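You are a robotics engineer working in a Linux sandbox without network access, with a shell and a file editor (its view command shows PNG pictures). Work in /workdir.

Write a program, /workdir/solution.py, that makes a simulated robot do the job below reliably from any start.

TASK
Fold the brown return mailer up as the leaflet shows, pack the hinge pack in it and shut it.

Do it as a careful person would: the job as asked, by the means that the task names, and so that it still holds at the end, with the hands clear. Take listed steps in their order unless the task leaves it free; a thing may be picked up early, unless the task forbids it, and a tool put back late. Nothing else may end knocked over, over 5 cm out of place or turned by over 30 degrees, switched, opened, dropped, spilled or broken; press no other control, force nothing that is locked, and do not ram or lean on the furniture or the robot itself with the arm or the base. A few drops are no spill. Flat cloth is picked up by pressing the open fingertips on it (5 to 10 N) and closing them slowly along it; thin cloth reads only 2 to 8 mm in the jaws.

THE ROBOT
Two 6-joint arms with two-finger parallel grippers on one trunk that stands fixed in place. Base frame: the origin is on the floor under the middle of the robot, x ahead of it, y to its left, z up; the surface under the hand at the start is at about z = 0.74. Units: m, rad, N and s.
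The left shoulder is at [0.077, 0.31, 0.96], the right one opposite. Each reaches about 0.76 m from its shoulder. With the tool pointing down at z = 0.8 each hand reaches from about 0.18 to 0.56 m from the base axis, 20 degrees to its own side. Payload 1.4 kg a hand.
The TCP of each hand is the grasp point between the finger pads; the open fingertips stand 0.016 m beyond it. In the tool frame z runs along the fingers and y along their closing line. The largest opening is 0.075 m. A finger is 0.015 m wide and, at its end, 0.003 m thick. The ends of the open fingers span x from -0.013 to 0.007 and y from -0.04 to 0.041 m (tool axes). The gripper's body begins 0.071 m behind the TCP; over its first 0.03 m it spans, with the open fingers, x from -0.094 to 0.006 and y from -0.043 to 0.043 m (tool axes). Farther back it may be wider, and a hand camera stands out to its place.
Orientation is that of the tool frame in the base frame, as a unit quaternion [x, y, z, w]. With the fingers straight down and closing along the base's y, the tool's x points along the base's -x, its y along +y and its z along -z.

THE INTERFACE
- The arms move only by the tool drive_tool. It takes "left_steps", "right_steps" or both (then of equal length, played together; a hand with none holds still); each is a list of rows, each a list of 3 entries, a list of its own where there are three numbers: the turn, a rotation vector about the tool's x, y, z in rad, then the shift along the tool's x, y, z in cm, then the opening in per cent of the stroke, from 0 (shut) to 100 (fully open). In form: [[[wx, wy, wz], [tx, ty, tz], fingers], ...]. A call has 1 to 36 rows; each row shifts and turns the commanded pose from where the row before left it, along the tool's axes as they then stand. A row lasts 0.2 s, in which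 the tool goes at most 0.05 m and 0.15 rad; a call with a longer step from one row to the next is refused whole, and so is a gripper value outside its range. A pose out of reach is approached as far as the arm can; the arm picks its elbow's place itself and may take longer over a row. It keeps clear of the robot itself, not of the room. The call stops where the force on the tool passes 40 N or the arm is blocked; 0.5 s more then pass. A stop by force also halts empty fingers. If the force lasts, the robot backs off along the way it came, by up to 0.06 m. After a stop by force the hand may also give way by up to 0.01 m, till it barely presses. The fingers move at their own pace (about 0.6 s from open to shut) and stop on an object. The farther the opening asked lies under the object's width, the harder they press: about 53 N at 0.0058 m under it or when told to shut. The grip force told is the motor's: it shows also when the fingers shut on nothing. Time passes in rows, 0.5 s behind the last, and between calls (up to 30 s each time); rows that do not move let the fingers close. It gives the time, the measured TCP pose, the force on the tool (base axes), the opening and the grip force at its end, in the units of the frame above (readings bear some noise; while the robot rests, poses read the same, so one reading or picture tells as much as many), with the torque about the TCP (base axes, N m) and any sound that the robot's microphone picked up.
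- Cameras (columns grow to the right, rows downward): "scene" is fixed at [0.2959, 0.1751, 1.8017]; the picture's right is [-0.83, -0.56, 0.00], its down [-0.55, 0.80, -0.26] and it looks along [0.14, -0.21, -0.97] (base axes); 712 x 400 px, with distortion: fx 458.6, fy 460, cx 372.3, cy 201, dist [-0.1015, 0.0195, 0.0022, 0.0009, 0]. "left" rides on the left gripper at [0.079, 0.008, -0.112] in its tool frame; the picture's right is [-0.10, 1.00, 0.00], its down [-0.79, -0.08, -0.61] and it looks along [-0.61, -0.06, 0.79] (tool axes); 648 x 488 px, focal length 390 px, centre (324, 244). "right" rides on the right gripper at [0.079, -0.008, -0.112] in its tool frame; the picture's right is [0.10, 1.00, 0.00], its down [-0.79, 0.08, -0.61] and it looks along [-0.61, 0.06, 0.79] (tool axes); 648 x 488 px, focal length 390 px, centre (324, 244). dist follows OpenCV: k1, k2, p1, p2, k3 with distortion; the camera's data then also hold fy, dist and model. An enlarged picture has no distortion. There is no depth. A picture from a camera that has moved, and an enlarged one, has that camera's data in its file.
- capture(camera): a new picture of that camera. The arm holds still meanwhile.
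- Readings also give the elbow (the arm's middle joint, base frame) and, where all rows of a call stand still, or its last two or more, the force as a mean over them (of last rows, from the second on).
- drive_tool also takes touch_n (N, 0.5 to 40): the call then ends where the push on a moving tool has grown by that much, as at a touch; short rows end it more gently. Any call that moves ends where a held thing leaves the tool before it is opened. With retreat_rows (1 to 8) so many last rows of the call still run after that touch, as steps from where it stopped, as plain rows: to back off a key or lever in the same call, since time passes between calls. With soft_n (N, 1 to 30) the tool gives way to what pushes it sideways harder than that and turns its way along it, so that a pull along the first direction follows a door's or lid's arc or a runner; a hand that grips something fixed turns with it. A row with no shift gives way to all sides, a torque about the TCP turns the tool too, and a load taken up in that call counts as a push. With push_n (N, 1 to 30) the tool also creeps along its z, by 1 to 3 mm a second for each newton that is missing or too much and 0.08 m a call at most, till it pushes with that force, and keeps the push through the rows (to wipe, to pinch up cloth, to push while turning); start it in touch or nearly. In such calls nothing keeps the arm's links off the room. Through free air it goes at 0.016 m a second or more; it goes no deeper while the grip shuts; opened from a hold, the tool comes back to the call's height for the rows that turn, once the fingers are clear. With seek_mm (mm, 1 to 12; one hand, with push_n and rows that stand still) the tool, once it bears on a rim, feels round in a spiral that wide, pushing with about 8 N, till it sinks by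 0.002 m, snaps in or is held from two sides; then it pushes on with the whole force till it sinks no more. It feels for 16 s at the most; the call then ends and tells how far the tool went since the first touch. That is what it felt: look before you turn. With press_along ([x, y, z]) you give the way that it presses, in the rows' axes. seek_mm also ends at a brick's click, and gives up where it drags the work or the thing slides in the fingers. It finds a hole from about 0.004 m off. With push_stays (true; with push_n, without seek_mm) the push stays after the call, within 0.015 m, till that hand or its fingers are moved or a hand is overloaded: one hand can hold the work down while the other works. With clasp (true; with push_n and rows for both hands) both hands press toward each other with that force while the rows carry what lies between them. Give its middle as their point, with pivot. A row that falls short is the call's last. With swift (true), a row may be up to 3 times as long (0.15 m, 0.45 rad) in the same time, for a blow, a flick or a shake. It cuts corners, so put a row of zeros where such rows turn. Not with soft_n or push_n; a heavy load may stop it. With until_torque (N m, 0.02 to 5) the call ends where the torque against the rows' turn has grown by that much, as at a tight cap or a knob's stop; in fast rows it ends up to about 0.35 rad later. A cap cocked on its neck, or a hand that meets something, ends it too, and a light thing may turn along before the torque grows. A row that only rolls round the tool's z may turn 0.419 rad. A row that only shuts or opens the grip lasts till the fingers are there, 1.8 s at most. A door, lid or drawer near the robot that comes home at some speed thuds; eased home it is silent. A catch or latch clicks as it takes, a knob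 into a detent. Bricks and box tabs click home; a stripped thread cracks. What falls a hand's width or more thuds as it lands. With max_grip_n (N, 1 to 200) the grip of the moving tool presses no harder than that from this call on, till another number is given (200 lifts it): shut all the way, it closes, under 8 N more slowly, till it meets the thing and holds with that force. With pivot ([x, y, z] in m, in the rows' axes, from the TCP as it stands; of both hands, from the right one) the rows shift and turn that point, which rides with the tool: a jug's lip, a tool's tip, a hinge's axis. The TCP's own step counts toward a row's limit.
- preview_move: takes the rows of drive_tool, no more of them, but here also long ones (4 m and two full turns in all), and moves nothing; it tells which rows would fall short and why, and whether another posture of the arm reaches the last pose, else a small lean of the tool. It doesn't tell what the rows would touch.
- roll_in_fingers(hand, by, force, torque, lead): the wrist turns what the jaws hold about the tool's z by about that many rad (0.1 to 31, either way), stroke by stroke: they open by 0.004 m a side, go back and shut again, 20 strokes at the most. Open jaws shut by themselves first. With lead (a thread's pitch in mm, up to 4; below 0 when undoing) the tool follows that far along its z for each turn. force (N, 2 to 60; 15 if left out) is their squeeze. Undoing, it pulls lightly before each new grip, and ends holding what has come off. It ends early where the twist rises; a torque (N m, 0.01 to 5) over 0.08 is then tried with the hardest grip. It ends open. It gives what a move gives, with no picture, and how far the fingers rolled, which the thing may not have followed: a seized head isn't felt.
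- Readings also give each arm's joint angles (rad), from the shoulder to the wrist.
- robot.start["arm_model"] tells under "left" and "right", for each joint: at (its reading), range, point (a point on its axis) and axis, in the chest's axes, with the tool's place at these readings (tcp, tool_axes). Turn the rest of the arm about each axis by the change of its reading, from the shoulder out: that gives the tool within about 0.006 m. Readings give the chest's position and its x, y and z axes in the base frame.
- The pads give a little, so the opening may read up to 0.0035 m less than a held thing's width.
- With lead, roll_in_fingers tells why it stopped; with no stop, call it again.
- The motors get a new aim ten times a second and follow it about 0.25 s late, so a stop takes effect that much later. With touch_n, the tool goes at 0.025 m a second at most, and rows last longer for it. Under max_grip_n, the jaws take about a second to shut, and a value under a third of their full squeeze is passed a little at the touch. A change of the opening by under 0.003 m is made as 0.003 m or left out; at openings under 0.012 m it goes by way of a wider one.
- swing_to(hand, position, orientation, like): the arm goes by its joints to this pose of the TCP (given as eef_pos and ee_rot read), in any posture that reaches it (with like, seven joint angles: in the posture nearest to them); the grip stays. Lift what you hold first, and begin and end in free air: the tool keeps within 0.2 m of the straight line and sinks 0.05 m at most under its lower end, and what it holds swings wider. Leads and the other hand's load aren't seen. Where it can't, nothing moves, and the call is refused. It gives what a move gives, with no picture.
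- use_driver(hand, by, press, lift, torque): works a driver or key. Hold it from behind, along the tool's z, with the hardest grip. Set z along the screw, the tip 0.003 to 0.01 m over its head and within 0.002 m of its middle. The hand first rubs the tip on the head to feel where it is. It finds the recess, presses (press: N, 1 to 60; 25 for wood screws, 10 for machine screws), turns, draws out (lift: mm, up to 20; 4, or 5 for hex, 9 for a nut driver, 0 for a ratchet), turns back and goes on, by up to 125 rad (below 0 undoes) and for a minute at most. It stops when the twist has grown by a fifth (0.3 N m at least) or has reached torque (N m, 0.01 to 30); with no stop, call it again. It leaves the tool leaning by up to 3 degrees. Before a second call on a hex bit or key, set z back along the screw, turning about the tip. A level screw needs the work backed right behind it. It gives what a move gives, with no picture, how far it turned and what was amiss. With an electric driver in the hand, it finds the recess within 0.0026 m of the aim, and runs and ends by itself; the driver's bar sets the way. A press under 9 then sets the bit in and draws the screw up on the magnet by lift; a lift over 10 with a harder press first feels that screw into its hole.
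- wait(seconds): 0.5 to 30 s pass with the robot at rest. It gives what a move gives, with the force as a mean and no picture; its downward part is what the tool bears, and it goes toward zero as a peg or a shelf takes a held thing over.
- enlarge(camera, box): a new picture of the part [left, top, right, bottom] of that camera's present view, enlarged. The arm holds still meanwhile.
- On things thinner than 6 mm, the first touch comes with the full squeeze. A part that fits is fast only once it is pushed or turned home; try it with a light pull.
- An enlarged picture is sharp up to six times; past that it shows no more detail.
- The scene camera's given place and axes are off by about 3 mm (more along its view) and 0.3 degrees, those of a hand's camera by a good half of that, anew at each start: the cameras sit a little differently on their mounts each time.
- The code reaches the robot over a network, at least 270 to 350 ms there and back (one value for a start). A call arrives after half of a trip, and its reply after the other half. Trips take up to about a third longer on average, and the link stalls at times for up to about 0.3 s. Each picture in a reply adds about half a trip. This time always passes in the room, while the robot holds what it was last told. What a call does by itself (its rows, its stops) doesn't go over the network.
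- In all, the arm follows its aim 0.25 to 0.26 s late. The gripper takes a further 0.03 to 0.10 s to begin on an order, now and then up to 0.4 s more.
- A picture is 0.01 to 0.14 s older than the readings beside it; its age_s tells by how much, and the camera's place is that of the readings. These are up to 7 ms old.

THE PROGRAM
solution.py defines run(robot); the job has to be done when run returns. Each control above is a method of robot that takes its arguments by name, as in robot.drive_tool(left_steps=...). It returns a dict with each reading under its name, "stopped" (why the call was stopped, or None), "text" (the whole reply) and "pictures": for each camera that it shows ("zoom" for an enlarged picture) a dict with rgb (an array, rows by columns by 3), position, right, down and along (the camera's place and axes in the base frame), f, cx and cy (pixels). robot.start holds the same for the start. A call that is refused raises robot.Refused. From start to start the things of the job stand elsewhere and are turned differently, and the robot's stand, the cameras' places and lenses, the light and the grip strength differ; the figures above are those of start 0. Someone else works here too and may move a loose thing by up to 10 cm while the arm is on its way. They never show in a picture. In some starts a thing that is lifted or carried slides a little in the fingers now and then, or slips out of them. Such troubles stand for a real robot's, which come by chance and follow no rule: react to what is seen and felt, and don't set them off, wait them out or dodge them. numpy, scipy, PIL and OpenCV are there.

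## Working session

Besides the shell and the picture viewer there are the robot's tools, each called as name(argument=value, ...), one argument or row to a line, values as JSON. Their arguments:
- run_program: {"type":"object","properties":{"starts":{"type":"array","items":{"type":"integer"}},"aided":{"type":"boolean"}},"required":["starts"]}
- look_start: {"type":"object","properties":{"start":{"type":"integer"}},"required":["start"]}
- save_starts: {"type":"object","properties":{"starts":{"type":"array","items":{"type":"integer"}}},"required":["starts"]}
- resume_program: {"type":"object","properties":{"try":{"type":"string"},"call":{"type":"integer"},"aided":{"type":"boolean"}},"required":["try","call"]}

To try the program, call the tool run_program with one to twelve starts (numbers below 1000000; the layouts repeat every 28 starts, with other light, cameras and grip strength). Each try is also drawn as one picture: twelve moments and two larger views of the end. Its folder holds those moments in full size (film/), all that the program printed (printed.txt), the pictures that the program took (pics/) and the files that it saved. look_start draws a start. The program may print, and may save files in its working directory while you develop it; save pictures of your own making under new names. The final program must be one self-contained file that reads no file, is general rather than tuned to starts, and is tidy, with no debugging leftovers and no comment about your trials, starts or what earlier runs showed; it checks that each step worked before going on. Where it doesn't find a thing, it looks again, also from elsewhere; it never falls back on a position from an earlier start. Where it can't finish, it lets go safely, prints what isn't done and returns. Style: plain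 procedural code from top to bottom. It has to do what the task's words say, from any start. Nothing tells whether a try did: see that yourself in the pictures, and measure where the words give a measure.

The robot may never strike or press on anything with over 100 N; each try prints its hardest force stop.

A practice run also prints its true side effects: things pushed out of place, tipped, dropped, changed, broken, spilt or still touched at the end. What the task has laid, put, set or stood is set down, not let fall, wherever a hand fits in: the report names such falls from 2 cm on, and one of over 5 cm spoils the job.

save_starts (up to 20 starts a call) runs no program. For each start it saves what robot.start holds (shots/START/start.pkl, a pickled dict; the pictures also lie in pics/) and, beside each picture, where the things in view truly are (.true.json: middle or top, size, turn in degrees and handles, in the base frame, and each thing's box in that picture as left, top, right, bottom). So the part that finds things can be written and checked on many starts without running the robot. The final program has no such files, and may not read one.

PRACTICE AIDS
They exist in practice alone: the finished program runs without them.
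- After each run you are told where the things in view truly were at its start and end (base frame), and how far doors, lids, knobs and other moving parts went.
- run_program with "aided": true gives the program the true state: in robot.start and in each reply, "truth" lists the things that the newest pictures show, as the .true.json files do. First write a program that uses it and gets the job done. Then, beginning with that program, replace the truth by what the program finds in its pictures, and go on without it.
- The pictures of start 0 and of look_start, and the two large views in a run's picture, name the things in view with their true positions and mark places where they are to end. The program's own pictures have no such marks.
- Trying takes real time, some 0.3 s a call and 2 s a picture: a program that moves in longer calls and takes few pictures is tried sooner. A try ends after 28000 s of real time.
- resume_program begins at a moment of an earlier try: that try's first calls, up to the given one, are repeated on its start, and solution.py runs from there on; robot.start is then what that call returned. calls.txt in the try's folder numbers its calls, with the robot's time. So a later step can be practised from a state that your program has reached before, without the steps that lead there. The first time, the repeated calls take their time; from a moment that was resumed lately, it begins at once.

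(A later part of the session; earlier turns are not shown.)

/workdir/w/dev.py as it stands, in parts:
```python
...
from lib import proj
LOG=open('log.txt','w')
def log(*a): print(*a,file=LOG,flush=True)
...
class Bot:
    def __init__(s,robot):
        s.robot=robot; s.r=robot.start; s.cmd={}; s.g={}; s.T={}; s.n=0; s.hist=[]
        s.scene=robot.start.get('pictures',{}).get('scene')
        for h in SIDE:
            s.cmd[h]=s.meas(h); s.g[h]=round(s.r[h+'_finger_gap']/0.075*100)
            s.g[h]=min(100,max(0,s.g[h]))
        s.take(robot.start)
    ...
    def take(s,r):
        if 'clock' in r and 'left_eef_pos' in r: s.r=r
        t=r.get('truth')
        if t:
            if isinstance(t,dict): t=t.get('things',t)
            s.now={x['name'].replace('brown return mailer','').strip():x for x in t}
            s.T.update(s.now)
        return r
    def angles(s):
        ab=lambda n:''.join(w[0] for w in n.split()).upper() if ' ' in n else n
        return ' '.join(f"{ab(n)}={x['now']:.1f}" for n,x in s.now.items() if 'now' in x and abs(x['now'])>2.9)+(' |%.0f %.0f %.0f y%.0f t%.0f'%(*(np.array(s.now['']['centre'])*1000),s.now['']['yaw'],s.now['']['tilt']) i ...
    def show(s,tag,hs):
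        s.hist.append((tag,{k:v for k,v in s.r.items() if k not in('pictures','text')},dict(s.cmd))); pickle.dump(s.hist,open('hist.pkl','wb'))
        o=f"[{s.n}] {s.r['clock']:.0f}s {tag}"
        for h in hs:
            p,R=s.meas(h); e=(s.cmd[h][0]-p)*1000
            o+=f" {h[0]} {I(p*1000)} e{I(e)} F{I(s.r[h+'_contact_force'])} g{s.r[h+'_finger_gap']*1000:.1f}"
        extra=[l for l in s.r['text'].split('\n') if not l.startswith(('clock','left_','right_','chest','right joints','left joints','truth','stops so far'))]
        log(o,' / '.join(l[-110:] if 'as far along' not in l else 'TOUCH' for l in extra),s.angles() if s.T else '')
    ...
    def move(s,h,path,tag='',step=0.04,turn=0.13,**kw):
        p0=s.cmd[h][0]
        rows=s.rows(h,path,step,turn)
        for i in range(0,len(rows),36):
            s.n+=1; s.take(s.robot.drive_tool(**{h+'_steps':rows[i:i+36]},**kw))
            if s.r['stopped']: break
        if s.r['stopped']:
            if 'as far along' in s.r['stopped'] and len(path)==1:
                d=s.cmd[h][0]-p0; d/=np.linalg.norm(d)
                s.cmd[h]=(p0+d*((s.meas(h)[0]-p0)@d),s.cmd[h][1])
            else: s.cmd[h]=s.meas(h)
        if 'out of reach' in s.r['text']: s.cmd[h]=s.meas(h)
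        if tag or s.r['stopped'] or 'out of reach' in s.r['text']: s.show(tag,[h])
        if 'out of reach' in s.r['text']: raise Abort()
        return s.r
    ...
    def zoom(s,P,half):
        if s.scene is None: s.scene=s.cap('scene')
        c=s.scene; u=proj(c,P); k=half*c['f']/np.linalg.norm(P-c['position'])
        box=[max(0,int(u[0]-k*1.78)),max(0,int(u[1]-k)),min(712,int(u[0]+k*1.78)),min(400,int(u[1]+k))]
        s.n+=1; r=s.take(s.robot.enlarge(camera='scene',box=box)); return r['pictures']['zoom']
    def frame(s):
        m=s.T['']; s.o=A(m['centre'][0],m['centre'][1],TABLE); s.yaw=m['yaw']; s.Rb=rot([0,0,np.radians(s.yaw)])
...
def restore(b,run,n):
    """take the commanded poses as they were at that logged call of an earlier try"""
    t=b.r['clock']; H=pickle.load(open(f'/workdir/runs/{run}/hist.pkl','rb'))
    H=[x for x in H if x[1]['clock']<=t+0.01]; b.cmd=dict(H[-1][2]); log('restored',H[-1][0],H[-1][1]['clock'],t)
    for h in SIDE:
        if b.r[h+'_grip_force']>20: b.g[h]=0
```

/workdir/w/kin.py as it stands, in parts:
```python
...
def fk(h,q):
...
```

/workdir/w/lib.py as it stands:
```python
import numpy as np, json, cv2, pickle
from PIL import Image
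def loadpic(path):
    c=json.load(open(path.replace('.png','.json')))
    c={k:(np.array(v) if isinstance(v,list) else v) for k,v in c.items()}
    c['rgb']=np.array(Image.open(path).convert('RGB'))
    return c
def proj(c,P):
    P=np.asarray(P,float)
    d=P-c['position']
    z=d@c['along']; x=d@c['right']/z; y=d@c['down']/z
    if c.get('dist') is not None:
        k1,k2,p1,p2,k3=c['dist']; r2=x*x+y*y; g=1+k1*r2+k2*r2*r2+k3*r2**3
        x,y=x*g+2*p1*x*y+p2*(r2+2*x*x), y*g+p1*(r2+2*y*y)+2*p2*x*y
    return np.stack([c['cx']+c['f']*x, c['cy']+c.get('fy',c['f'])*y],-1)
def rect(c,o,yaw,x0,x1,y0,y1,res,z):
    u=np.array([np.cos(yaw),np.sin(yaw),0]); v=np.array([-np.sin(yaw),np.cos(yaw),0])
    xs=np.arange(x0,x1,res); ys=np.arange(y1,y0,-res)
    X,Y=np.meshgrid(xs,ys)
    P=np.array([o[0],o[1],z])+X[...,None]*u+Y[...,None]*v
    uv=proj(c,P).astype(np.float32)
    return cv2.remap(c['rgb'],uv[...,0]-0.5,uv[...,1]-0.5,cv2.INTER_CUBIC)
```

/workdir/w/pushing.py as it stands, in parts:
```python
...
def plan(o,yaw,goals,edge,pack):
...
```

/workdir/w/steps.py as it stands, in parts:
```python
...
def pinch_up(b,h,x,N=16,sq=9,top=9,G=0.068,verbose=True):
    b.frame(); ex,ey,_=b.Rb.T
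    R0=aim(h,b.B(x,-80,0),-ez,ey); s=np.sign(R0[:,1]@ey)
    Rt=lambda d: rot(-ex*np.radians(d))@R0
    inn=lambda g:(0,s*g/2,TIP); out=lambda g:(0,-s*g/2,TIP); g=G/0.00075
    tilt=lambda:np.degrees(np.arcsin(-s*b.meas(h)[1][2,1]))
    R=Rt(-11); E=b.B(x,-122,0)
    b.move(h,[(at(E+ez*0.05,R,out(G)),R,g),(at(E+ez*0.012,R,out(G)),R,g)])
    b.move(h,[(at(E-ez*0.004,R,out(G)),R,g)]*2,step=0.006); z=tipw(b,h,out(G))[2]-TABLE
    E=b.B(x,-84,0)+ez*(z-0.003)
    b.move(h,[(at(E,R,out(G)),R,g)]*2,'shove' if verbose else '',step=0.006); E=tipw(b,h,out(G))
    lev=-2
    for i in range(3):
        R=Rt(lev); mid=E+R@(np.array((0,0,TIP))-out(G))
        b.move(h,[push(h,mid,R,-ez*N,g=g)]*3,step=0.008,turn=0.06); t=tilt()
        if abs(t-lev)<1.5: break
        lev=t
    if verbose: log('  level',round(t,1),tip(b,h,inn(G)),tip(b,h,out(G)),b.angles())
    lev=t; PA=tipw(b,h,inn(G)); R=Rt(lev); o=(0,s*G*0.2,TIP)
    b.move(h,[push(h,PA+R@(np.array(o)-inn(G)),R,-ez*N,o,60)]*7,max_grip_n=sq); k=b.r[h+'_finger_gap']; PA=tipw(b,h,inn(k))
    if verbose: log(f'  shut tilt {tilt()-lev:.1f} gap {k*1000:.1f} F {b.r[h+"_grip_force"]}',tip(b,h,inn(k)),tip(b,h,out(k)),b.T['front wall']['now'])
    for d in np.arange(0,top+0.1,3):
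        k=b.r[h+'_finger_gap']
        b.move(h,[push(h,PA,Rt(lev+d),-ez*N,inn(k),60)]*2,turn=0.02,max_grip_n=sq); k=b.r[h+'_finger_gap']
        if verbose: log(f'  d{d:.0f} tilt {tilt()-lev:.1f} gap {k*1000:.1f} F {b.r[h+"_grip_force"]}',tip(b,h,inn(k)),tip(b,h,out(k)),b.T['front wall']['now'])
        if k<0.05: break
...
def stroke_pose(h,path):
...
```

```bash
cd /workdir/w; cat > core.py <<'E'
import numpy as np
from types import SimpleNamespace
from scipy.spatial.transform import Rotation

TABLE = 0.74
CARD = 0.0028
UP = np.array([0, 0, 1.0])
SIDE = {"left": 1.0, "right": -1.0}
OTHER = {"left": "right", "right": "left"}
STROKE = 0.075
TIP = np.array([0, 0, 0.016])
WRIST = np.array([-0.0438, 0, -0.1666])
UPPER, FORE, FORE_OFFSET, LINK = 0.264, 0.2522, 0.24, 0.0737
LOW = np.array([-2.583, -1.536, 0.035, -1.536, 0.035, -2.059])
HIGH = np.array([3.019, 2.059, 3.054, 1.536, 3.107, 2.059])
STIFFNESS = np.array([80, 80, 80, 10, 10, 10.0])


class Trouble(Exception):
    """A step did not come out as it should."""


def vec(*numbers):
    return np.array(numbers, float)


def unit(v):
    return v / np.linalg.norm(v)


def rot(v):
    return Rotation.from_rotvec(v).as_matrix()


def turn(axis, degrees):
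    return rot(axis * np.radians(degrees))


def sin(degrees):
    return np.sin(np.radians(degrees))


def cos(degrees):
    return np.cos(np.radians(degrees))


def azimuth(v):
    return np.degrees(np.arctan2(v[1], v[0]))


def heading(degrees):
    return vec(cos(degrees), sin(degrees), 0)


def arm_plane(yaw, pitch):
    """Axes of a link that is pitched from the vertical in the arm's plane; z runs along it."""
    return rot(UP * yaw) @ rot(vec(0, pitch, 0))


def forward(hand, q):
    s = SIDE[hand]
    yaw = -s * q[0]
    last = arm_plane(yaw, q[1] + q[2] + q[3])
    wrist = (vec(0.06 + 0.02 * np.cos(yaw), 0.3 * s + 0.02 * np.sin(yaw), 0.96) + UPPER * arm_plane(yaw, q[1])[:, 2]
             + FORE * arm_plane(yaw, q[1] + q[2] - FORE_OFFSET)[:, 2] + LINK * last[:, 2])
    R = last @ rot(vec(-s * (q[4] - np.pi / 2), 0, 0)) @ rot(vec(0, 0, -s * q[5]))
    return wrist - R @ WRIST, R


def inverse(hand, p, R):
    """Joint angles for a TCP pose, and how far they stay from their limits (negative: out of reach)."""
    s = SIDE[hand]
    v = p + R @ WRIST - vec(0.06, 0.3 * s, 0.96)
    yaw = np.arctan2(v[1], v[0])
    z = rot(-UP * yaw) @ R[:, 2]
    pitch = np.arctan2(z[0], z[2]) % (2 * np.pi)
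    swing = np.arcsin(np.clip(-z[1], -1, 1))
    M = (arm_plane(yaw, pitch) @ rot(vec(swing, 0, 0))).T @ R
    out, high = np.hypot(v[0], v[1]) - 0.02 - LINK * np.sin(pitch), v[2] - LINK * np.cos(pitch)
    span = np.hypot(out, high)
    bend = np.arccos(np.clip((span ** 2 - UPPER ** 2 - FORE ** 2) / (2 * UPPER * FORE), -1, 1))
    shoulder = np.arctan2(out, high) - np.arctan2(FORE * np.sin(bend), UPPER + FORE * np.cos(bend))
    elbow = bend + FORE_OFFSET
    q = vec(-s * yaw, shoulder, elbow, pitch - shoulder - elbow, np.pi / 2 - s * swing, -s * np.arctan2(M[1, 0], M[0, 0]))
    return q, min((q - LOW).min(), (HIGH - q).min(), (UPPER + FORE - span) * 10)


def jacobian(hand, q, point):
    """How a point of the tool and the tool's axes move with each joint."""
    p, R = forward(hand, q)
    columns = []
    for step in np.eye(6) * 1e-5:
        p1, R1 = forward(hand, q + step)
        columns.append(np.r_[p1 - p + (R1 - R) @ point, Rotation.from_matrix(R1 @ R.T).as_rotvec()] / 1e-5)
    return np.array(columns).T


def margin(hand, P, R):
    return inverse(hand, P - R @ TIP, R)[1]


def tool(along, closing):
    """Tool axes with the fingers along one direction and the closing line as near another as may be."""
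    z = unit(along)
    y = unit(closing - z * (closing @ z))
    return np.stack([np.cross(y, z), y, z], 1)


def finned(along, fin):
    """Tool axes with the fingers along one direction and their broad backs toward another."""
    return tool(along, np.cross(fin, along))


def leaning(degrees, toward):
    """Direction of fingers that point down while the hand leans toward a level direction."""
    return -UP * cos(degrees) - unit(toward) * sin(degrees)


def fingertip(R, side, gap):
    """The tool point at the inner edge of the fingertip that lies toward a direction."""
    return TIP + vec(0, np.sign(R[:, 1] @ side) * gap / 2, 0)


def read_pose(bot, hand):
    return np.array(bot.reply[hand + "_eef_pos"]), Rotation.from_quat(bot.reply[hand + "_ee_rot"]).as_matrix()


def joints(bot, hand):
    return inverse(hand, *read_pose(bot, hand))[0]


def where(bot, hand, point=TIP):
    """Calibrated place of a tool point, and the tool's axes."""
    p, R = forward(hand, joints(bot, hand) + bot.offset[hand])
    return p + R @ point, R


def gap(bot, hand):
    return bot.reply[hand + "_finger_gap"]


def goal(bot, hand, P, R, opening=None, force=None, moment=None, point=TIP):
    """The aim that brings a tool point to P while the soft arm exerts a force and a moment there."""
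    q, room = inverse(hand, P - R @ point, R)
    if room < -0.02:
        raise Trouble(f"the {hand} hand can't reach {np.round(P, 3)} {np.round(q, 2)} {room:.2f}")
    wrench = np.r_[np.zeros(3) if force is None else force, np.zeros(3) if moment is None else moment]
    if wrench.any():
        q = q + jacobian(hand, q, point).T @ wrench / STIFFNESS
    return (*forward(hand, np.clip(q - bot.offset[hand], LOW + 0.02, HIGH - 0.02)), opening)


def rows_for(bot, hand, path, step, swing):
    p0, R0 = bot.aim[hand]
    rows = []
    for p1, R1, opening in path:
        if opening is not None:
            bot.opening[hand] = float(np.clip(opening / STROKE * 100, 0, 100))
        spin = Rotation.from_matrix(R0.T @ R1).as_rotvec()
        count = int(max(1, np.ceil(np.linalg.norm(p1 - p0) / step), np.ceil(np.linalg.norm(spin) / swing)))
        for i in range(count):
            shift = (R0 @ rot(spin * i / count)).T @ (p1 - p0) / count
            rows.append([(spin / count).tolist(), (shift * 100).tolist(), bot.opening[hand]])
        p0, R0 = p1, R1
    bot.aim[hand] = p0, R0
    return rows


def drive(bot, paths, step=0.04, swing=0.13, **options):
    """Plays the paths, given by hand, together."""
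    rows = {hand: rows_for(bot, hand, path, step, swing) for hand, path in paths.items()}
    count = max(len(r) for r in rows.values())
    for hand in rows:
        rows[hand] += [[[0, 0, 0], [0, 0, 0], bot.opening[hand]]] * (count - len(rows[hand]))
    for i in range(0, count, 36):
        bot.reply = bot.robot.drive_tool(**{hand + "_steps": r[i:i + 36] for hand, r in rows.items()}, **options)
        if bot.reply["stopped"] or "out of reach" in bot.reply["text"]:
            for hand in rows:
                bot.aim[hand] = read_pose(bot, hand)
            raise Trouble("a move was cut short")


def move(bot, hand, path, **options):
    drive(bot, {hand: path}, **options)


def swung(bot, hand, end):
    """A path by the joints from the present aim to another."""
    q0, q1 = inverse(hand, *bot.aim[hand])[0], inverse(hand, *end[:2])[0]
    count = int(np.abs(q1 - q0).max() / 0.25) + 1
    return [(*forward(hand, q0 + (q1 - q0) * i / count), end[2]) for i in range(1, count)] + [end]


def settle(bot, hand, P, R, point=TIP):
    """In free air, takes out what the joints' friction leaves of the way to a pose."""
    for _ in range(2):
        miss = P - where(bot, hand, point)[0]
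        if np.linalg.norm(miss) < 0.0015:
            break
        want = inverse(hand, P - R @ point, R)[0] - bot.offset[hand]
        q = inverse(hand, *bot.aim[hand])[0] + want - joints(bot, hand)
        move(bot, hand, [(*forward(hand, q), None)])


def shifted(bot, hand, shift, opening=None):
    p, R = bot.aim[hand]
    return p + shift, R, opening


def slack(bot, hand, shift=np.zeros(3), opening=None):
    """The aim that lets the hand's push go, shifted."""
    p, R = read_pose(bot, hand)
    return p + shift, R, opening


def wait(bot, seconds):
    bot.reply = bot.robot.wait(seconds=seconds)


def park(bot, *hands):
    drive(bot, {hand: swung(bot, hand, goal(bot, hand, vec(0.30, 0.36 * SIDE[hand], 0.92), finned(-UP, heading(0))))
                for hand in hands})


def begin(robot):
    bot = SimpleNamespace(robot=robot, reply=robot.start, offset={hand: np.zeros(6) for hand in SIDE})
    bot.aim = {hand: read_pose(bot, hand) for hand in SIDE}
    bot.opening = {hand: 100.0 for hand in SIDE}
    return bot


def spot(box, x, y, z=0.0):
    """The place of a point given in mm in the box's frame."""
    return box.origin + box.axes @ vec(x, y, z) / 1000
E
cat > dv.py <<'E'
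import pickle, core
from core import *
from lib import proj
LOG=open('log.txt','w')
def log(*a): print(*a,file=LOG,flush=True)
def I(v): return '('+' '.join('%.0f'%x for x in v)+')'
OFF={'left':np.radians([0.3,-0.7,2.2,-2.4,0.5,-0.7]),'right':np.radians([0.7,-0.7,1.6,-2.4,1.1,1.0])}
SHORT={'front wall':'F','back wall':'B','lid':'Lid','tuck flap':'Flap'}
class Spy:
    """counts calls, keeps truth and state for resuming"""
    def __init__(s,robot): s.r=robot; s.start=robot.start; s.n=0; s.T={}; s.now={}; s.hist={}; s.take(robot.start); s.bot=None; s.box=None; s.verbose=False; s.scene=robot.start.get('pictures',{}).get('scene')
    def take(s,r):
        t=r.get('truth')
        if t:
            if isinstance(t,dict): t=t.get('things',t)
            s.now={x['name'].replace('brown return mailer','').strip():x for x in t}; s.T.update(s.now)
    def __getattr__(s,name):
        def f(**kw):
            r=getattr(s.r,name)(**kw); s.n+=1; s.take(r)
            if 'clock' in r:
                s.hist[round(r['clock'],1)]=(s.n,dict(s.bot.aim),dict(s.bot.opening),dict(s.bot.offset),pickle.dumps(s.box)); pickle.dump(s.hist,open('hist.pkl','wb'))
                extra=[l[-130:] for l in r['text'].split('\n') if not l.startswith(('clock','left_','right_','chest','right joints','left joints','truth','stops so far'))]
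                if name=='drive_tool' and extra: log(f'  [{s.n}] !!',' / '.join(extra))
            return r
        return f
def angles(bot):
    S=bot.robot; ab=lambda n:SHORT.get(n) or ''.join(w[0] for w in n.split()).upper()
    o=' '.join(f"{ab(n)}={x['now']:.0f}" for n,x in sorted(S.now.items()) if 'now' in x and abs(x['now'])>2.9)
    if '' in S.now: m=S.now['']; o+=' |%.0f %.0f %.0f y%.0f t%.0f'%(*(np.array(m['centre'])*1000),m['yaw'],m['tilt'])
    return o
def exerted(bot,h,point=TIP):
    q=joints(bot,h); return np.linalg.solve(jacobian(h,q,point).T,STIFFNESS*(inverse(h,*bot.aim[h])[0]-q))
def note(bot,tag,*hands):
    box=bot.robot.box; o=f'[{bot.robot.n}] {tag}'
    for h in hands: o+=f" {h[0]}{I(box.axes.T@(where(bot,h)[0]-box.origin)*1000)} f{I(box.axes.T@exerted(bot,h)[:3])} g{gap(bot,h)*1000:.0f}"
    log(o,angles(bot))
def truebox(bot,box=None):
    m=bot.robot.T['']; box=box or SimpleNamespace(); box.origin=vec(*m['centre'][:2],TABLE); box.axes=turn(UP,m['yaw']); bot.robot.box=box; return box
def cap(bot,cam):
    r=bot.robot.capture(camera=cam)
    if cam=='scene': bot.robot.scene=r['pictures'][cam]
    return r['pictures'][cam]
def zoom(bot,P=None,half=0.15):
    S=bot.robot
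    if S.scene is None: cap(bot,'scene')
    if P is None: P=spot(S.box,0,20,40)
    c=S.scene; u=proj(c,P); k=half*c['f']/np.linalg.norm(P-c['position'])
    return S.enlarge(camera='scene',box=[max(0,int(u[0]-k*1.3)),max(0,int(u[1]-k)),min(712,int(u[0]+k*1.3)),min(400,int(u[1]+k))])['pictures']['zoom']
def start(robot,run=None):
    S=Spy(robot); bot=begin(S); S.bot=bot; bot.offset=dict(OFF)
    if run:
        H=pickle.load(open(f'/workdir/runs/{run}/hist.pkl','rb')); t=min(H,key=lambda t:abs(t-robot.start['clock']))
        S.n,bot.aim,bot.opening,bot.offset,bx=H[t]; S.box=pickle.loads(bx); S.hist={k:v for k,v in H.items() if k<=t}; log('resumed',S.n,t,robot.start['clock'])
        cap(bot,'scene')
    return bot
core.note=note
E
cat > folds.py <<'E'
from core import *
import core
from dv import note, cap, zoom, truebox, log, I
CREASE = 0.5 / 0.182


def crease_moment(length, angle, rest=0.0):
    """What a crease of that length resists with at an angle that it is being bent to."""
    return CREASE * length * np.radians(max(0, angle - max(rest, 0.55 * (angle - 8))))


def wall_grip(box, x, base, wall, depth=27):
    """Place of the fingertips and tool axes that hold the front wall, with the base raised about the back crease."""
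    ex, ey, _ = box.axes.T
    out = lambda angle: -ey * cos(angle) + UP * sin(angle)
    P = spot(box, x, 54, 1.4) + 0.108 * out(base) + (53 - depth) / 1000 * out(base + wall)
    return P, finned(-out(base + wall), ex * np.sign(x))


def raise_edge(bot, box):
    """The right hand stands on the base and rolls the front wall's edge off the table; the left slips under it."""
    ex, ey, _ = box.axes.T
    span, push = 0.068, -16 * UP
    upright = finned(-UP, -ex)
    rolled = lambda degrees: turn(-ex, degrees) @ upright
    inner = lambda g: fingertip(upright, ey, g)
    outer = fingertip(upright, -ey, span)
    roll = lambda: np.degrees(np.arcsin(-np.sign(upright[:, 1] @ ey) * where(bot, "right")[1][2, 1]))
    catch = wall_grip(box, -55, 0, 30)[1]
    low = lambda g: fingertip(catch, -UP, g)
    left = lambda y, z, **k: goal(bot, "left", spot(box, -55, y, z), catch, 0.06, point=low(0.06), **k)
    right = lambda y, z: goal(bot, "right", spot(box, 60, y, z), rolled(-11), span, point=outer)

    drive(bot, {"right": swung(bot, "right", right(-122, 60)) + [right(-122, 12)],
                "left": swung(bot, "left", left(-150, 70)) + [left(-130, 25)]})
    drive(bot, {"right": [right(-122, -4)] * 2, "left": [left(-122, 2, force=-3 * UP)] * 2}, step=0.006)
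    note(bot, "down", "left", "right")
    height = (where(bot, "right", outer)[0][2] - TABLE) * 1000
    move(bot, "right", [right(-84, height - 3)] * 2, step=0.006)
    edge, level = where(bot, "right", outer)[0], -2
    for _ in range(3):
        R = rolled(level)
        move(bot, "right", [goal(bot, "right", edge + R @ (TIP - outer), R, span, push)] * 3, step=0.008, swing=0.06)
        asked, level = level, roll()
        if abs(asked - level) < 1.5:
            break
    R, bearing = rolled(level), inner(span * 0.4)
    stand = where(bot, "right", inner(span))[0] + R @ (bearing - inner(span))
    move(bot, "right", [goal(bot, "right", stand, R, 0.045, push, point=bearing)] * 7, max_grip_n=9)
    stand = where(bot, "right", inner(gap(bot, "right")))[0]
    note(bot, f"level {level:.1f}", "right")
    for more in (0, 3, 6.5):
        step = goal(bot, "right", stand, rolled(level + more), 0.045, push, point=inner(gap(bot, "right")))
        move(bot, "right", [step] * 2, swing=0.02)
    note(bot, "rolled", "right")
    if gap(bot, "right") < 0.055:
        raise Trouble("the front wall's edge slipped")
    edge = where(bot, "right", fingertip(upright, -ey, gap(bot, "right")))[0]
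    box.origin = box.origin + ey * ((edge - spot(box, 0, -107)) @ ey)
    move(bot, "left", [left(-112, 2, force=-2 * UP), left(-90, 2, force=-2 * UP), left(-76, 6)], step=0.012)
    note(bot, "in", "left", "right")
    move(bot, "right", [shifted(bot, "right", 0 * UP, STROKE)] * 3, max_grip_n=200)
    P, R = wall_grip(box, -55, 0, 30)
    move(bot, "left", [goal(bot, "left", P, R, g, point=low(g)) for g in (0.05, 0.04, 0.03, 0.02, 0.01)]
         + [goal(bot, "left", P, R, 0)] * 4)
    move(bot, "right", [slack(bot, "right"), slack(bot, "right", 0.07 * UP, 0)])
    note(bot, "pinched", "left", "right")
    if gap(bot, "left") < 0.0015:
        raise Trouble("the front wall isn't in the jaws")


def press(bot, hand, P, R, force):
    """Sets the shut fingers down on P and leans on it."""
    move(bot, hand, swung(bot, hand, goal(bot, hand, P - 0.05 * R[:, 2] + 0.02 * UP, R, 0)) + [goal(bot, hand, P + 0.012 * UP, R)])
    settle(bot, hand, P + 0.012 * UP, R)
    move(bot, hand, [goal(bot, hand, P, R, force=-UP * force / 4), goal(bot, hand, P, R, force=-UP * force)], step=0.012)


def withdraw(bot, hand, back=0.05, up=0.02):
    R = read_pose(bot, hand)[1]
    move(bot, hand, [slack(bot, hand), slack(bot, hand, up * UP - back * R[:, 2])], step=0.025)


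def crease_back(bot, box):
    """The right hand pins the back wall and the left swings the base up about its crease."""
    ex, ey, _ = box.axes.T
    press(bot, "right", spot(box, 55, 78, 3), finned(leaning(45, ey + 0.3 * ex), -ex), 18)
    note(bot, "pinned", "left", "right")

    def raised(angle, load=True):
        P, R = wall_grip(box, -55, angle, 30 - 25 * angle / 95)
        along, normal = ey * cos(angle) - UP * sin(angle), ey * sin(angle) + UP * cos(angle)
        force = normal * crease_moment(0.182, angle) / 0.13 + along * 4 * sin(angle) ** 2
        return goal(bot, "left", P, R, force=force * load)

    for top in (30, 60, 96):
        move(bot, "left", [raised(a) for a in np.arange(top - 30, top + 1, 6)])
        note(bot, f"base {top}", "left", "right")
    wait(bot, 10)
    move(bot, "left", [raised(a, False) for a in (80, 68, 56)])
    note(bot, "eased", "left", "right")
    withdraw(bot, "right", 0.06, 0.06)
    park(bot, "right")
    move(bot, "left", [raised(a, False) for a in range(48, -1, -8)])
    note(bot, "lowered", "left")
E
cat > ../solution.py <<'E'
import sys; sys.path.insert(0,'/workdir/w')
from folds import *; import dv, pushing as PU
def run(robot):
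  bot=dv.start(robot)
  try:
    bot.opening={h:0. for h in SIDE}; park(bot,'left','right'); cap(bot,'scene'); box=truebox(bot)
    for k in range(6):
        truebox(bot,box); o=box.origin[:2]; yaw=np.radians(azimuth(box.axes[:,0])); goals=[(vec(0.385,-0.08),np.pi)]
        if PU.miss(o,yaw,goals)<0.012: break
        h,path,n,o1,y1=PU.plan(o,yaw,goals,0.2,vec(0.574,0.25))
        import steps; R,depth=steps.stroke_pose(h,path)
        P=lambda p,z:goal(bot,h,vec(p[0],p[1],TABLE+z),R,0); d=unit(path[-1]-path[-2])*0.004
        move(bot,h,swung(bot,h,P(path[0],0.05))+[P(path[0],0.01)])
        move(bot,h,[P(p,-depth) for p in path[:-1]]+[P(path[-1]+d,-depth)]*2+[P(path[-1]-d,0.01),P(path[-1]-d,0.06)],step=0.015); park(bot,h); note(bot,'pushed')
    truebox(bot,box); raise_edge(bot,box); cap(bot,'left'); truebox(bot,box); crease_back(bot,box); zoom(bot)
  except Trouble as e: log('TROUBLE',e); note(bot,'end','left','right'); zoom(bot)
E
sed -i "s/^LOG=open('log.txt','w')/LOG=open('log0.txt','w')/" dev.py
python3 -c "
from core import *; import kin
q=np.array([0.3,0.4,1.5,0.8,1.1,0.7])
for h in SIDE: p,R=forward(h,q); print(p-kin.fk(h,q)[0],np.abs(R-kin.fk(h,q)[1]).max(),inverse(h,p,R)[0]-q)
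print(finned(-UP,heading(0)))"
```

```text
[0.00000000e+00 2.77555756e-17 0.00000000e+00] 1.1102230246251565e-16 [ 0.00000000e+00 -3.33066907e-16  2.22044605e-16  4.44089210e-16
  2.22044605e-16  1.11022302e-16]
[ 0.00000000e+00 -2.77555756e-17  0.00000000e+00] 1.1102230246251565e-16 [ 0.00000000e+00 -3.33066907e-16  2.22044605e-16  4.44089210e-16
  2.22044605e-16  1.11022302e-16]
[[-1.  0. -0.]
 [ 0.  1. -0.]
 [ 0.  0. -1.]]
```

run_program(
  starts=[24],
  aided=true,
)

```text
start 24: the program ran to its end; ended at 46 s after 18 calls; force stops 1, the hardest at 40 N; side effects: none; picture: runs/034_start24/film.png
truly, at the start (base frame, m): brown return mailer middle [0.449, -0.07, 0.741], turned 175.0 degrees; hinge pack middle [0.574, 0.25, 0.753], turned -89.0 degrees; brown return mailer inside top [0.448, -0.074, 0.743], turned 175.0 degrees; brown return mailer right back ear middle [0.328, -0.138, 0.741], turned to 0.0 degrees (shut 90.0, open 0.0); brown return mailer right lid wing middle [0.333, -0.221, 0.741], turned to 0.0 degrees (shut 90.0, open 0.0); brown return mailer right wall top middle [0.3, -0.056, 0.741], turned to 0.0 degrees (shut 90.0, open 0.0); brown return mailer right outer wall middle [0.329, -0.059, 0.741], turned to -0.0 degrees (shut 90.0, open 0.0); brown return mailer right inner wall middle [0.27, -0.053, 0.741], turned to 0.0 degrees (shut 90.0, open 0.0); brown return mailer back wall middle [0.441, -0.151, 0.741], turned to -0.0 degrees (shut 90.0, open 0.0); brown return mailer lid middle [0.434, -0.229, 0.741], turned to -0.0 degrees (shut 90.0, open 0.0); brown return mailer right front ear middle [0.343, 0.019, 0.741], turned to -0.0 degrees (shut 90.0, open 0.0); brown return mailer tuck flap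 middle [0.427, -0.304, 0.741], turned to -0.0 degrees (shut 90.0, open 0.0); brown return mailer front wall middle [0.456, 0.01, 0.741], turned to 0.0 degrees (shut 90.0, open 0.0); brown return mailer left lid wing middle [0.534, -0.24, 0.741], turned to 0.0 degrees (shut 90.0, open 0.0); brown return mailer left back ear middle [0.554, -0.16, 0.741], turned to 0.0 degrees (shut 90.0, open 0.0); brown return mailer left outer wall middle [0.568, -0.082, 0.741], turned to -0.0 degrees (shut 90.0, open 0.0)
truly, at the end (base frame, m): brown return mailer middle [0.39, -0.086, 0.742], turned -180.0 degrees; hinge pack middle [0.574, 0.25, 0.753], turned -89.0 degrees; brown return mailer right front ear middle [0.276, -0.008, 0.742], turned to 0.0 degrees (shut 90.0, open 0.0); brown return mailer front wall middle [0.389, -0.006, 0.742], turned to 0.1 degrees (shut 90.0, open 0.0); brown return mailer left front ear middle [0.503, -0.006, 0.742], turned to 0.0 degrees (shut 90.0, open 0.0); brown return mailer right outer wall middle [0.27, -0.087, 0.742], turned to 0.0 degrees (shut 90.0, open 0.0); brown return mailer right wall top middle [0.24, -0.088, 0.742], turned to 0.0 degrees (shut 90.0, open 0.0); brown return mailer right inner wall middle [0.211, -0.088, 0.742], turned to 0.0 degrees (shut 90.0, open 0.0); brown return mailer left outer wall middle [0.51, -0.085, 0.742], turned to 0.0 degrees (shut 90.0, open 0.0); brown return mailer left wall top middle [0.54, -0.085, 0.742], turned to 0.0 degrees (shut 90.0, open 0.0); brown return mailer right back ear middle [0.277, -0.166, 0.742], turned to 0.0 degrees (shut 90.0, open 0.0); brown return mailer back wall middle [0.391, -0.167, 0.741], turned to 0.0 degrees (shut 90.0, open 0.0); brown return mailer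 left inner wall middle [0.569, -0.085, 0.742], turned to 0.0 degrees (shut 90.0, open 0.0); brown return mailer left back ear middle [0.504, -0.165, 0.742], turned to 0.2 degrees (shut 90.0, open 0.0); brown return mailer lid middle [0.391, -0.246, 0.742], turned to 0.0 degrees (shut 90.0, open 0.0); brown return mailer left lid wing middle [0.493, -0.246, 0.742], turned to 0.0 degrees (shut 90.0, open 0.0)
truly, parts that move: brown return mailer right back ear turns from 90 (shut) to 0 (open) degrees: 0 at the start, 0 to 0 on the way, 0 at the end; brown return mailer right lid wing turns from 90 (shut) to 0 (open) degrees: 0 at the start, 0 to 0 on the way, 0 at the end; brown return mailer right wall top turns from 90 (shut) to 0 (open) degrees: 0 at the start, 0 to 0 on the way, 0 at the end; brown return mailer right outer wall turns from 90 (shut) to 0 (open) degrees: -0 at the start, -0 to -0 on the way, 0 at the end; brown return mailer right inner wall turns from 90 (shut) to 0 (open) degrees: 0 at the start, 0 to 0 on the way, 0 at the end; brown return mailer back wall turns from 90 (shut) to 0 (open) degrees: -0 at the start, -0 to -0 on the way, 0 at the end; brown return mailer lid turns from 90 (shut) to 0 (open) degrees: -0 at the start, -0 to -0 on the way, 0 at the end; brown return mailer right front ear turns from 90 (shut) to 0 (open) degrees: -0 at the start, -0 to -0 on the way, 0 at the end
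```

```bash
cd /workdir; w/L
```

```text
[5] pushed  |392 -54 742 y175 t0
[8] pushed  |389 -79 742 y180 t0
[10] down l(-52 -112 25) f(-9 2 -6) g60 r(60 -92 7) f(9 12 -2) g68  |389 -79 742 y180 t0
[13] level -2.5 r(56 -64 -0) f(-2 -2 -16) g67  |390 -86 741 y-180 t0
[16] rolled r(57 -64 3) f(5 6 -15) g67 F=7 |390 -86 741 y-180 t0
  [17] !!  the force on the tool passed its limit at 40 N (the readings are from after the stop); the commanded pose is now the measured one
TROUBLE a move was cut short
[17] end l(-56 -108 25) f(0 0 0) g60 r(59 -74 5) f(7 8 -16) g62  |390 -87 742 y-180 t0
```

```bash
cd /workdir/w; python3 - <<'E'
s=open('folds.py').read()
a=s.index('    drive(bot, {"right": swung(bot, "right", right(-122, 60))'); b=s.index('    height = (where')
s=s[:a]+'''    drive(bot, {"right": swung(bot, "right", right(-122, 60)) + [right(-122, 12)],
                "left": swung(bot, "left", left(-165, 70)) + [left(-150, 20)]})
    drive(bot, {"right": [right(-122, -4)] * 2, "left": [left(-153, -4)] * 2}, step=0.006)
    floor = (where(bot, "left", low(0.06))[0][2] - TABLE) * 1000
    note(bot, f"down {floor:.1f}", "left", "right")
'''+s[b:]
a=s.index('    for more in (0, 3, 6.5):'); b=s.index('    note(bot, "in", "left", "right")')
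s=s[:a]+'''    edge = where(bot, "right", fingertip(upright, -ey, gap(bot, "right")))[0]
    box.origin = box.origin + ey * ((edge - spot(box, 0, -107)) @ ey)
    lift, lag = floor + 8, 0
    move(bot, "left", [left(-160, 15)])
    for y in range(-146, -112, 8):
        move(bot, "left", [left(y + lag, lift)], step=0.008)
        _, got, high = box.axes.T @ (where(bot, "left", low(0.06))[0] - box.origin) * 1000
        log(f"   y {y} got {got:.1f} lift {lift:.1f} high {high - floor:.1f}")
        lift += 1.5 if high < floor + 0.4 else 0.8 * (floor + 1.5 - high)
        lag = np.clip(lag + y - got, -6, 6)
    for more in (0, 3, 6.5):
        step = goal(bot, "right", stand, rolled(level + more), 0.045, push, point=inner(gap(bot, "right")))
        move(bot, "right", [step] * 2, swing=0.02)
    note(bot, "rolled", "right")
    if gap(bot, "right") < 0.055:
        raise Trouble("the front wall's edge slipped")
    move(bot, "left", [left(-100 + lag, lift + 0.5)], step=0.007)
    note(bot, "under", "left", "right")
    move(bot, "left", [left(-78 + lag, lift + 8)], step=0.008)
'''+s[b:]
open('folds.py','w').write(s)
E
cat > ../solution.py <<'E'
import sys; sys.path.insert(0,'/workdir/w')
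from folds import *; import dv
def run(robot):
  bot=dv.start(robot,'034_start24')
  try:
    box=truebox(bot); raise_edge(bot,box); cap(bot,'left'); truebox(bot,box); crease_back(bot,box); zoom(bot)
  except Trouble as e: log('TROUBLE',e); note(bot,'end','left','right'); zoom(bot)
E
```

```text
(no output)
```

resume_program(
  try="034_start24",
  call=8,
  aided=true,
)

```text
start 24: the program ran to its end; ended at 47 s after 13 calls; force stops 0; side effects: mailer is still touched; mailer front is still touched; picture: runs/035_start24/film.png
truly, at the start (base frame, m): brown return mailer middle [0.449, -0.07, 0.741], turned 175.0 degrees; hinge pack middle [0.574, 0.25, 0.753], turned -89.0 degrees; brown return mailer inside top [0.448, -0.074, 0.743], turned 175.0 degrees; brown return mailer right back ear middle [0.328, -0.138, 0.741], turned to 0.0 degrees (shut 90.0, open 0.0); brown return mailer right lid wing middle [0.333, -0.221, 0.741], turned to 0.0 degrees (shut 90.0, open 0.0); brown return mailer right wall top middle [0.3, -0.056, 0.741], turned to 0.0 degrees (shut 90.0, open 0.0); brown return mailer right outer wall middle [0.329, -0.059, 0.741], turned to -0.0 degrees (shut 90.0, open 0.0); brown return mailer right inner wall middle [0.27, -0.053, 0.741], turned to 0.0 degrees (shut 90.0, open 0.0); brown return mailer back wall middle [0.441, -0.151, 0.741], turned to -0.0 degrees (shut 90.0, open 0.0); brown return mailer lid middle [0.434, -0.229, 0.741], turned to -0.0 degrees (shut 90.0, open 0.0); brown return mailer right front ear middle [0.343, 0.019, 0.741], turned to -0.0 degrees (shut 90.0, open 0.0); brown return mailer tuck flap middle [0.427, -0.304, 0.741], turned to -0.0 degrees (shut 90.0, open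 0.0); brown return mailer front wall middle [0.456, 0.01, 0.741], turned to 0.0 degrees (shut 90.0, open 0.0); brown return mailer left lid wing middle [0.534, -0.24, 0.741], turned to 0.0 degrees (shut 90.0, open 0.0); brown return mailer left back ear middle [0.554, -0.16, 0.741], turned to 0.0 degrees (shut 90.0, open 0.0); brown return mailer left outer wall middle [0.568, -0.082, 0.741], turned to -0.0 degrees (shut 90.0, open 0.0)
truly, at the end (base frame, m): brown return mailer middle [0.39, -0.087, 0.741], turned -180.0 degrees; hinge pack middle [0.574, 0.25, 0.753], turned -89.0 degrees; brown return mailer right front ear middle [0.276, -0.008, 0.742], turned to 0.0 degrees (shut 90.0, open 0.0); brown return mailer front wall middle [0.389, -0.006, 0.741], turned to 0.0 degrees (shut 90.0, open 0.0); brown return mailer left front ear middle [0.503, -0.007, 0.742], turned to 0.1 degrees (shut 90.0, open 0.0); brown return mailer right outer wall middle [0.27, -0.088, 0.741], turned to 0.0 degrees (shut 90.0, open 0.0); brown return mailer right wall top middle [0.24, -0.088, 0.742], turned to 0.0 degrees (shut 90.0, open 0.0); brown return mailer left outer wall middle [0.51, -0.086, 0.742], turned to 0.0 degrees (shut 90.0, open 0.0); brown return mailer right inner wall middle [0.211, -0.088, 0.742], turned to 0.0 degrees (shut 90.0, open 0.0); brown return mailer left wall top middle [0.54, -0.085, 0.742], turned to 0.0 degrees (shut 90.0, open 0.0); brown return mailer right back ear middle [0.277, -0.167, 0.742], turned to 0.0 degrees (shut 90.0, open 0.0); brown return mailer back wall middle [0.391, -0.167, 0.742], turned to 0.0 degrees (shut 90.0, open 0.0); brown return mailer left inner wall middle [0.569, -0.085, 0.742], turned to 0.0 degrees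 (shut 90.0, open 0.0); brown return mailer left back ear middle [0.504, -0.165, 0.742], turned to 0.2 degrees (shut 90.0, open 0.0); brown return mailer lid middle [0.391, -0.246, 0.742], turned to -0.0 degrees (shut 90.0, open 0.0); brown return mailer left lid wing middle [0.493, -0.246, 0.742], turned to 0.0 degrees (shut 90.0, open 0.0)
truly, parts that move: brown return mailer right back ear turns from 90 (shut) to 0 (open) degrees: 0 at the start, 0 to 0 on the way, 0 at the end; brown return mailer right lid wing turns from 90 (shut) to 0 (open) degrees: 0 at the start, 0 to 0 on the way, 0 at the end; brown return mailer right wall top turns from 90 (shut) to 0 (open) degrees: 0 at the start, 0 to 0 on the way, 0 at the end; brown return mailer right outer wall turns from 90 (shut) to 0 (open) degrees: -0 at the start, -0 to -0 on the way, 0 at the end; brown return mailer right inner wall turns from 90 (shut) to 0 (open) degrees: 0 at the start, 0 to 0 on the way, 0 at the end; brown return mailer back wall turns from 90 (shut) to 0 (open) degrees: -0 at the start, -0 to -0 on the way, 0 at the end; brown return mailer lid turns from 90 (shut) to 0 (open) degrees: -0 at the start, -0 to -0 on the way, -0 at the end; brown return mailer right front ear turns from 90 (shut) to 0 (open) degrees: -0 at the start, -0 to -0 on the way, 0 at the end
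```

```bash
cd /workdir; w/L
```

```text
resumed 8 25.7 25.7
[11] down 0.9 l(-56 -136 27) f(-5 -1 -3) g60 r(60 -92 7) f(5 7 -2) g68  |389 -79 742 y180 t0
[14] level -2.0 r(56 -64 -0) f(-2 -1 -16) g67  |390 -87 741 y-180 t0
   y -146 got -145.3 lift 8.9 high 12.7
   y -138 got -138.2 lift -0.1 high 3.2
   y -130 got -130.7 lift -1.5 high 1.6
   y -122 got -121.6 lift -1.6 high 0.9
  [20] !! hand out of reach, approached as far as the arm can: row 1 (row 1: the arm would meet the other arm; short by 0.008 m and 0.0 rad)
TROUBLE a move was cut short
[20] end l(-55 -107 28) f(0 0 0) g60 r(56 -74 -0) f(-2 -1 -16) g67  |390 -87 741 y-180 t0
```

```bash
cd /workdir/w; sed -i 's/box, -55/box, -70/g; s/spot(box, 60, y, z)/spot(box, 72, y, z)/; s/catch, 0.06, point=low(0.06)/catch, 0.045, point=low(0.045)/; s/low(0.06)/low(0.045)/g; s/for g in (0.05, 0.04, 0.03/for g in (0.04, 0.03/; s/lift, lag = floor + 8, 0/lift, lag = floor + 3, 0/' folds.py
```

```text
(no output)
```

resume_program(
  try="034_start24",
  call=8,
  aided=true,
)

```text
start 24: the program ran to its end; ended at 69 s after 27 calls; force stops 0; side effects: mailer front is still touched; mailer back is still touched; picture: runs/036_start24/film.png
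truly, at the start (base frame, m): brown return mailer middle [0.449, -0.07, 0.741], turned 175.0 degrees; hinge pack middle [0.574, 0.25, 0.753], turned -89.0 degrees; brown return mailer inside top [0.448, -0.074, 0.743], turned 175.0 degrees; brown return mailer right back ear middle [0.328, -0.138, 0.741], turned to 0.0 degrees (shut 90.0, open 0.0); brown return mailer right lid wing middle [0.333, -0.221, 0.741], turned to 0.0 degrees (shut 90.0, open 0.0); brown return mailer right wall top middle [0.3, -0.056, 0.741], turned to 0.0 degrees (shut 90.0, open 0.0); brown return mailer right outer wall middle [0.329, -0.059, 0.741], turned to -0.0 degrees (shut 90.0, open 0.0); brown return mailer right inner wall middle [0.27, -0.053, 0.741], turned to 0.0 degrees (shut 90.0, open 0.0); brown return mailer back wall middle [0.441, -0.151, 0.741], turned to -0.0 degrees (shut 90.0, open 0.0); brown return mailer lid middle [0.434, -0.229, 0.741], turned to -0.0 degrees (shut 90.0, open 0.0); brown return mailer right front ear middle [0.343, 0.019, 0.741], turned to -0.0 degrees (shut 90.0, open 0.0); brown return mailer tuck flap middle [0.427, -0.304, 0.741], turned to -0.0 degrees (shut 90.0, open 0.0); brown return mailer front wall middle [0.456, 0.01, 0.741], turned to 0.0 degrees (shut 90.0, open 0.0); brown return mailer left lid wing middle [0.534, -0.24, 0.741], turned to 0.0 degrees (shut 90.0, open 0.0); brown return mailer left back ear middle [0.554, -0.16, 0.741], turned to 0.0 degrees (shut 90.0, open 0.0); brown return mailer left outer wall middle [0.568, -0.082, 0.741], turned to -0.0 degrees (shut 90.0, open 0.0)
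truly, at the end (base frame, m): brown return mailer middle [0.391, -0.115, 0.761], turned -180.0 degrees; hinge pack middle [0.574, 0.25, 0.753], turned -89.0 degrees; brown return mailer inside top [0.391, -0.12, 0.761], turned -180.0 degrees; brown return mailer left front ear middle [0.504, -0.049, 0.8], turned to 0.0 degrees (shut 90.0, open 0.0); brown return mailer right back ear middle [0.278, -0.191, 0.742], turned to 1.1 degrees (shut 90.0, open 0.0); brown return mailer back wall middle [0.391, -0.192, 0.742], turned to 20.7 degrees (shut 90.0, open 0.0); brown return mailer right lid wing middle [0.29, -0.272, 0.742], turned to 0.6 degrees (shut 90.0, open 0.0); brown return mailer front wall middle [0.391, -0.049, 0.801], turned to 31.6 degrees (shut 90.0, open 0.0); brown return mailer lid middle [0.391, -0.271, 0.742], turned to 0.3 degrees (shut 90.0, open 0.0); brown return mailer right outer wall middle [0.271, -0.116, 0.762], turned to 1.7 degrees (shut 90.0, open 0.0); brown return mailer left outer wall middle [0.511, -0.115, 0.761], turned to 0.6 degrees (shut 90.0, open 0.0); brown return mailer right wall top middle [0.241, -0.116, 0.762], turned to 0.0 degrees (shut 90.0, open 0.0); brown return mailer left wall top middle [0.541, -0.115, 0.762], turned to -0.0 degrees (shut 90.0, open 0.0); brown return mailer tuck flap middle [0.391, -0.346, 0.742], turned to 0.0 degrees (shut 90.0, open 0.0); brown return mailer right inner wall middle [0.212, -0.117, 0.763], turned to 0.0 degrees (shut 90.0, open 0.0); brown return mailer left inner wall middle [0.57, -0.115, 0.762], turned to -0.0 degrees (shut 90.0, open 0.0)
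truly, parts that move: brown return mailer right back ear turns from 90 (shut) to 0 (open) degrees: 0 at the start, 0 to 1.3 on the way, 1.1 at the end; brown return mailer right lid wing turns from 90 (shut) to 0 (open) degrees: 0 at the start, 0 to 0.6 on the way, 0.6 at the end; brown return mailer right wall top turns from 90 (shut) to 0 (open) degrees: 0 at the start, 0 to 0 on the way, 0 at the end; brown return mailer right outer wall turns from 90 (shut) to 0 (open) degrees: -0 at the start, -0 to 1.7 on the way, 1.7 at the end; brown return mailer right inner wall turns from 90 (shut) to 0 (open) degrees: 0 at the start, 0 to 0 on the way, 0 at the end; brown return mailer back wall turns from 90 (shut) to 0 (open) degrees: -0 at the start, -0 to 20.7 on the way, 20.7 at the end; brown return mailer lid turns from 90 (shut) to 0 (open) degrees: -0 at the start, -0 to 0.3 on the way, 0.3 at the end; brown return mailer right front ear turns from 90 (shut) to 0 (open) degrees: -0 at the start, -0 to 0.7 on the way, 0.6 at the end
```

```bash
cd /workdir; w/L
```

```text
resumed 8 25.7 25.7
[11] down -0.9 l(-69 -140 19) f(-14 -3 -3) g45 r(72 -92 7) f(8 10 -2) g68  |389 -79 742 y180 t0
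[14] level -2.4 r(68 -64 -0) f(3 3 -16) g67  |390 -86 741 y-179 t0
   y -146 got -145.2 lift 2.1 high 6.8
   y -138 got -139.0 lift -2.2 high 2.8
   y -130 got -130.1 lift -3.2 high 1.4
   y -122 got -121.8 lift -3.1 high 1.0
   y -114 got -113.1 lift -2.7 high 1.1
[23] rolled r(68 -73 3) f(6 6 -15) g66 F=7 |390 -87 741 y-179 t0
[24] under l(-70 -90 20) f(-7 1 -2) g45 r(68 -73 3) f(6 6 -15) g66 F=7 |390 -87 741 y-179 t0
[25] in l(-73 -81 20) f(-7 6 -2) g46 r(68 -72 3) f(5 6 -16) g66 F=7 |389 -89 742 y179 t0
[28] pinched l(-69 -71 25) f(0 -1 -1) g2 r(69 -76 73) f(1 2 -0) g0 F=25 |390 -111 745 y-179 t2
[33] pinned l(-70 -93 24) f(-1 -1 -1) g2 r(57 83 -1) f(-2 1 -21) g0 F=24 |389 -110 744 y-179 t3
[34] base 30 l(-72 -68 73) f(-1 6 0) g2 r(57 84 -1) f(-2 0 -21) g0 B=21 F=32 |391 -115 761 y-180 t21
TROUBLE the left hand can't reach [ 0.46  -0.091  0.853] [0.64 1.31 0.24 1.37 1.29 0.69] -0.16
[34] end l(-72 -68 73) f(-1 6 0) g2 r(57 84 -1) f(-2 0 -21) g0 B=21 F=32 |391 -115 761 y-180 t21
```

```bash
cd /workdir/w; cat > t.py <<'E'
from core import *
import itertools
HAND=vec(*[(x,y,z) for x in (-0.094,0.006) for y in (-0.043,0.043) for z in (-0.087,-0.117)],(0.1,0,-0.128),(-0.044,0,-0.22))
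def wall_grip(box, x, base, wall, fin, depth=22):
    ex, ey, _ = box.axes.T
    out = lambda angle: -ey * cos(angle) + UP * sin(angle)
    P = spot(box, x, 54, 1.4) + 0.108 * out(base) + (53 - depth) / 1000 * out(base + wall)
    return P, finned(-out(base + wall), ex * fin)
def m(h,P,R):
    return min(margin(h,P,R),((P+HAND@R.T)[:,0].min()-0.18)*10)
res=[]
for x,y,yaw in itertools.product((0.37,0.385,0.40),(-0.08,-0.06,-0.04,-0.02,0,0.02),(150,160,170,180)):
    box=SimpleNamespace(origin=vec(x,y,TABLE),axes=turn(UP,yaw)); ex,ey,_=box.axes.T
    a=[min(m('left',*wall_grip(box,70,t,30-35*t/90,f)) for t in (0,30,60,90)) for f in (1,-1)]
    g=max((min(m('right',spot(box,px,54+40*cos(t)+bk,40*sin(t)),finned(leaning(l,heading(yaw+90+az)),f*ex)) for t,l,bk in ((50,65,110),(50,65,0),(90,55,0),(150,25,0))),az,f) for az in (0,15,30) for f in (1,-1) for px in (0,))
    hold=[m('left',spot(box,0,-5,3),finned(leaning(55,-ey),f*ex)) for f in (1,-1)]
    re=[min(m('left',*wall_grip(box,-60,0,t,f)) for t in (30,60,90,110)) for f in (1,-1)]
    res.append((min(max(a),g[0],max(hold)),x,y,yaw,np.round(a,2),np.round(g,2),np.round(hold,2),np.round(re,2)))
res.sort(key=lambda r:-r[0])
for r in res[:14]: print(round(r[0],2),*r[1:])
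for y in (-0.1,-0.13,-0.16):
  for yaw in (170,180):
    box=SimpleNamespace(origin=vec(0.385,y,TABLE),axes=turn(UP,yaw)); ex,ey,_=box.axes.T
    print(y,yaw,round(m('right',spot(box,-35,-90),finned(-UP,-ex)),2),[round(min(m('left',spot(box,70,yy,20),wall_grip(box,70,0,30,f)[1]) for yy in (-160,-70)),2) for f in (1,-1)])
E
python3 t.py
```

```text
0.39 0.4 0.02 160 [-0.93  0.39] [ 0.4 30.  -1. ] [-1.05  0.58] [-1.05 -0.2 ]
0.38 0.4 0.02 170 [-0.92  0.38] [ 0.42 15.   -1.  ] [-0.77  0.59] [-0.97 -0.19]
0.37 0.4 0.02 180 [-0.73  0.37] [ 0.41  0.   -1.  ] [-0.45  0.64] [-0.86 -0.16]
0.35 0.385 0 180 [-0.56  0.35] [ 0.42  0.   -1.  ] [-0.35  0.67] [-0.74 -0.17]
0.35 0.385 0.02 180 [-0.71  0.35] [ 0.41  0.   -1.  ] [-0.42  0.65] [-0.85 -0.1 ]
0.35 0.4 0 160 [-1.01  0.35] [ 0.41 15.   -1.  ] [-1.03  0.58] [-1.07 -0.33]
0.34 0.4 0 170 [-1.06  0.34] [ 0.41 15.   -1.  ] [-0.69  0.6 ] [-1.07 -0.32]
0.33 0.4 0 180 [-0.59  0.33] [ 0.42  0.   -1.  ] [-0.37  0.66] [-0.75 -0.28]
0.32 0.385 -0.02 160 [-1.05  0.32] [ 0.4 30.  -1. ] [-0.92  0.58] [-1.01 -0.36]
0.32 0.385 0 160 [-1.03  0.32] [ 0.4 30.  -1. ] [-1.01  0.58] [-1.06 -0.22]
0.32 0.385 0.02 160 [-0.95  0.32] [ 0.4 30.  -1. ] [-1.07  0.58] [-1.06 -0.08]
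0.31 0.385 -0.02 180 [-0.43  0.31] [ 0.41  0.   -1.  ] [-0.28  0.69] [-0.64 -0.29]
0.31 0.385 -0.02 170 [-0.93  0.31] [ 0.41  0.   -1.  ] [-0.58  0.62] [-0.98 -0.34]
0.31 0.385 0 170 [-1.08  0.31] [ 0.41 15.   -1.  ] [-0.66  0.6 ] [-1.08 -0.21]
-0.1 170 0.34 [np.float64(-0.94), np.float64(0.49)]
-0.1 180 0.38 [np.float64(-0.42), np.float64(0.35)]
-0.13 170 0.5 [np.float64(-0.75), np.float64(0.5)]
-0.13 180 0.55 [np.float64(-0.27), np.float64(0.35)]
-0.16 170 0.64 [np.float64(-0.58), np.float64(0.52)]
-0.16 180 0.66 [np.float64(-0.15), np.float64(0.35)]
```

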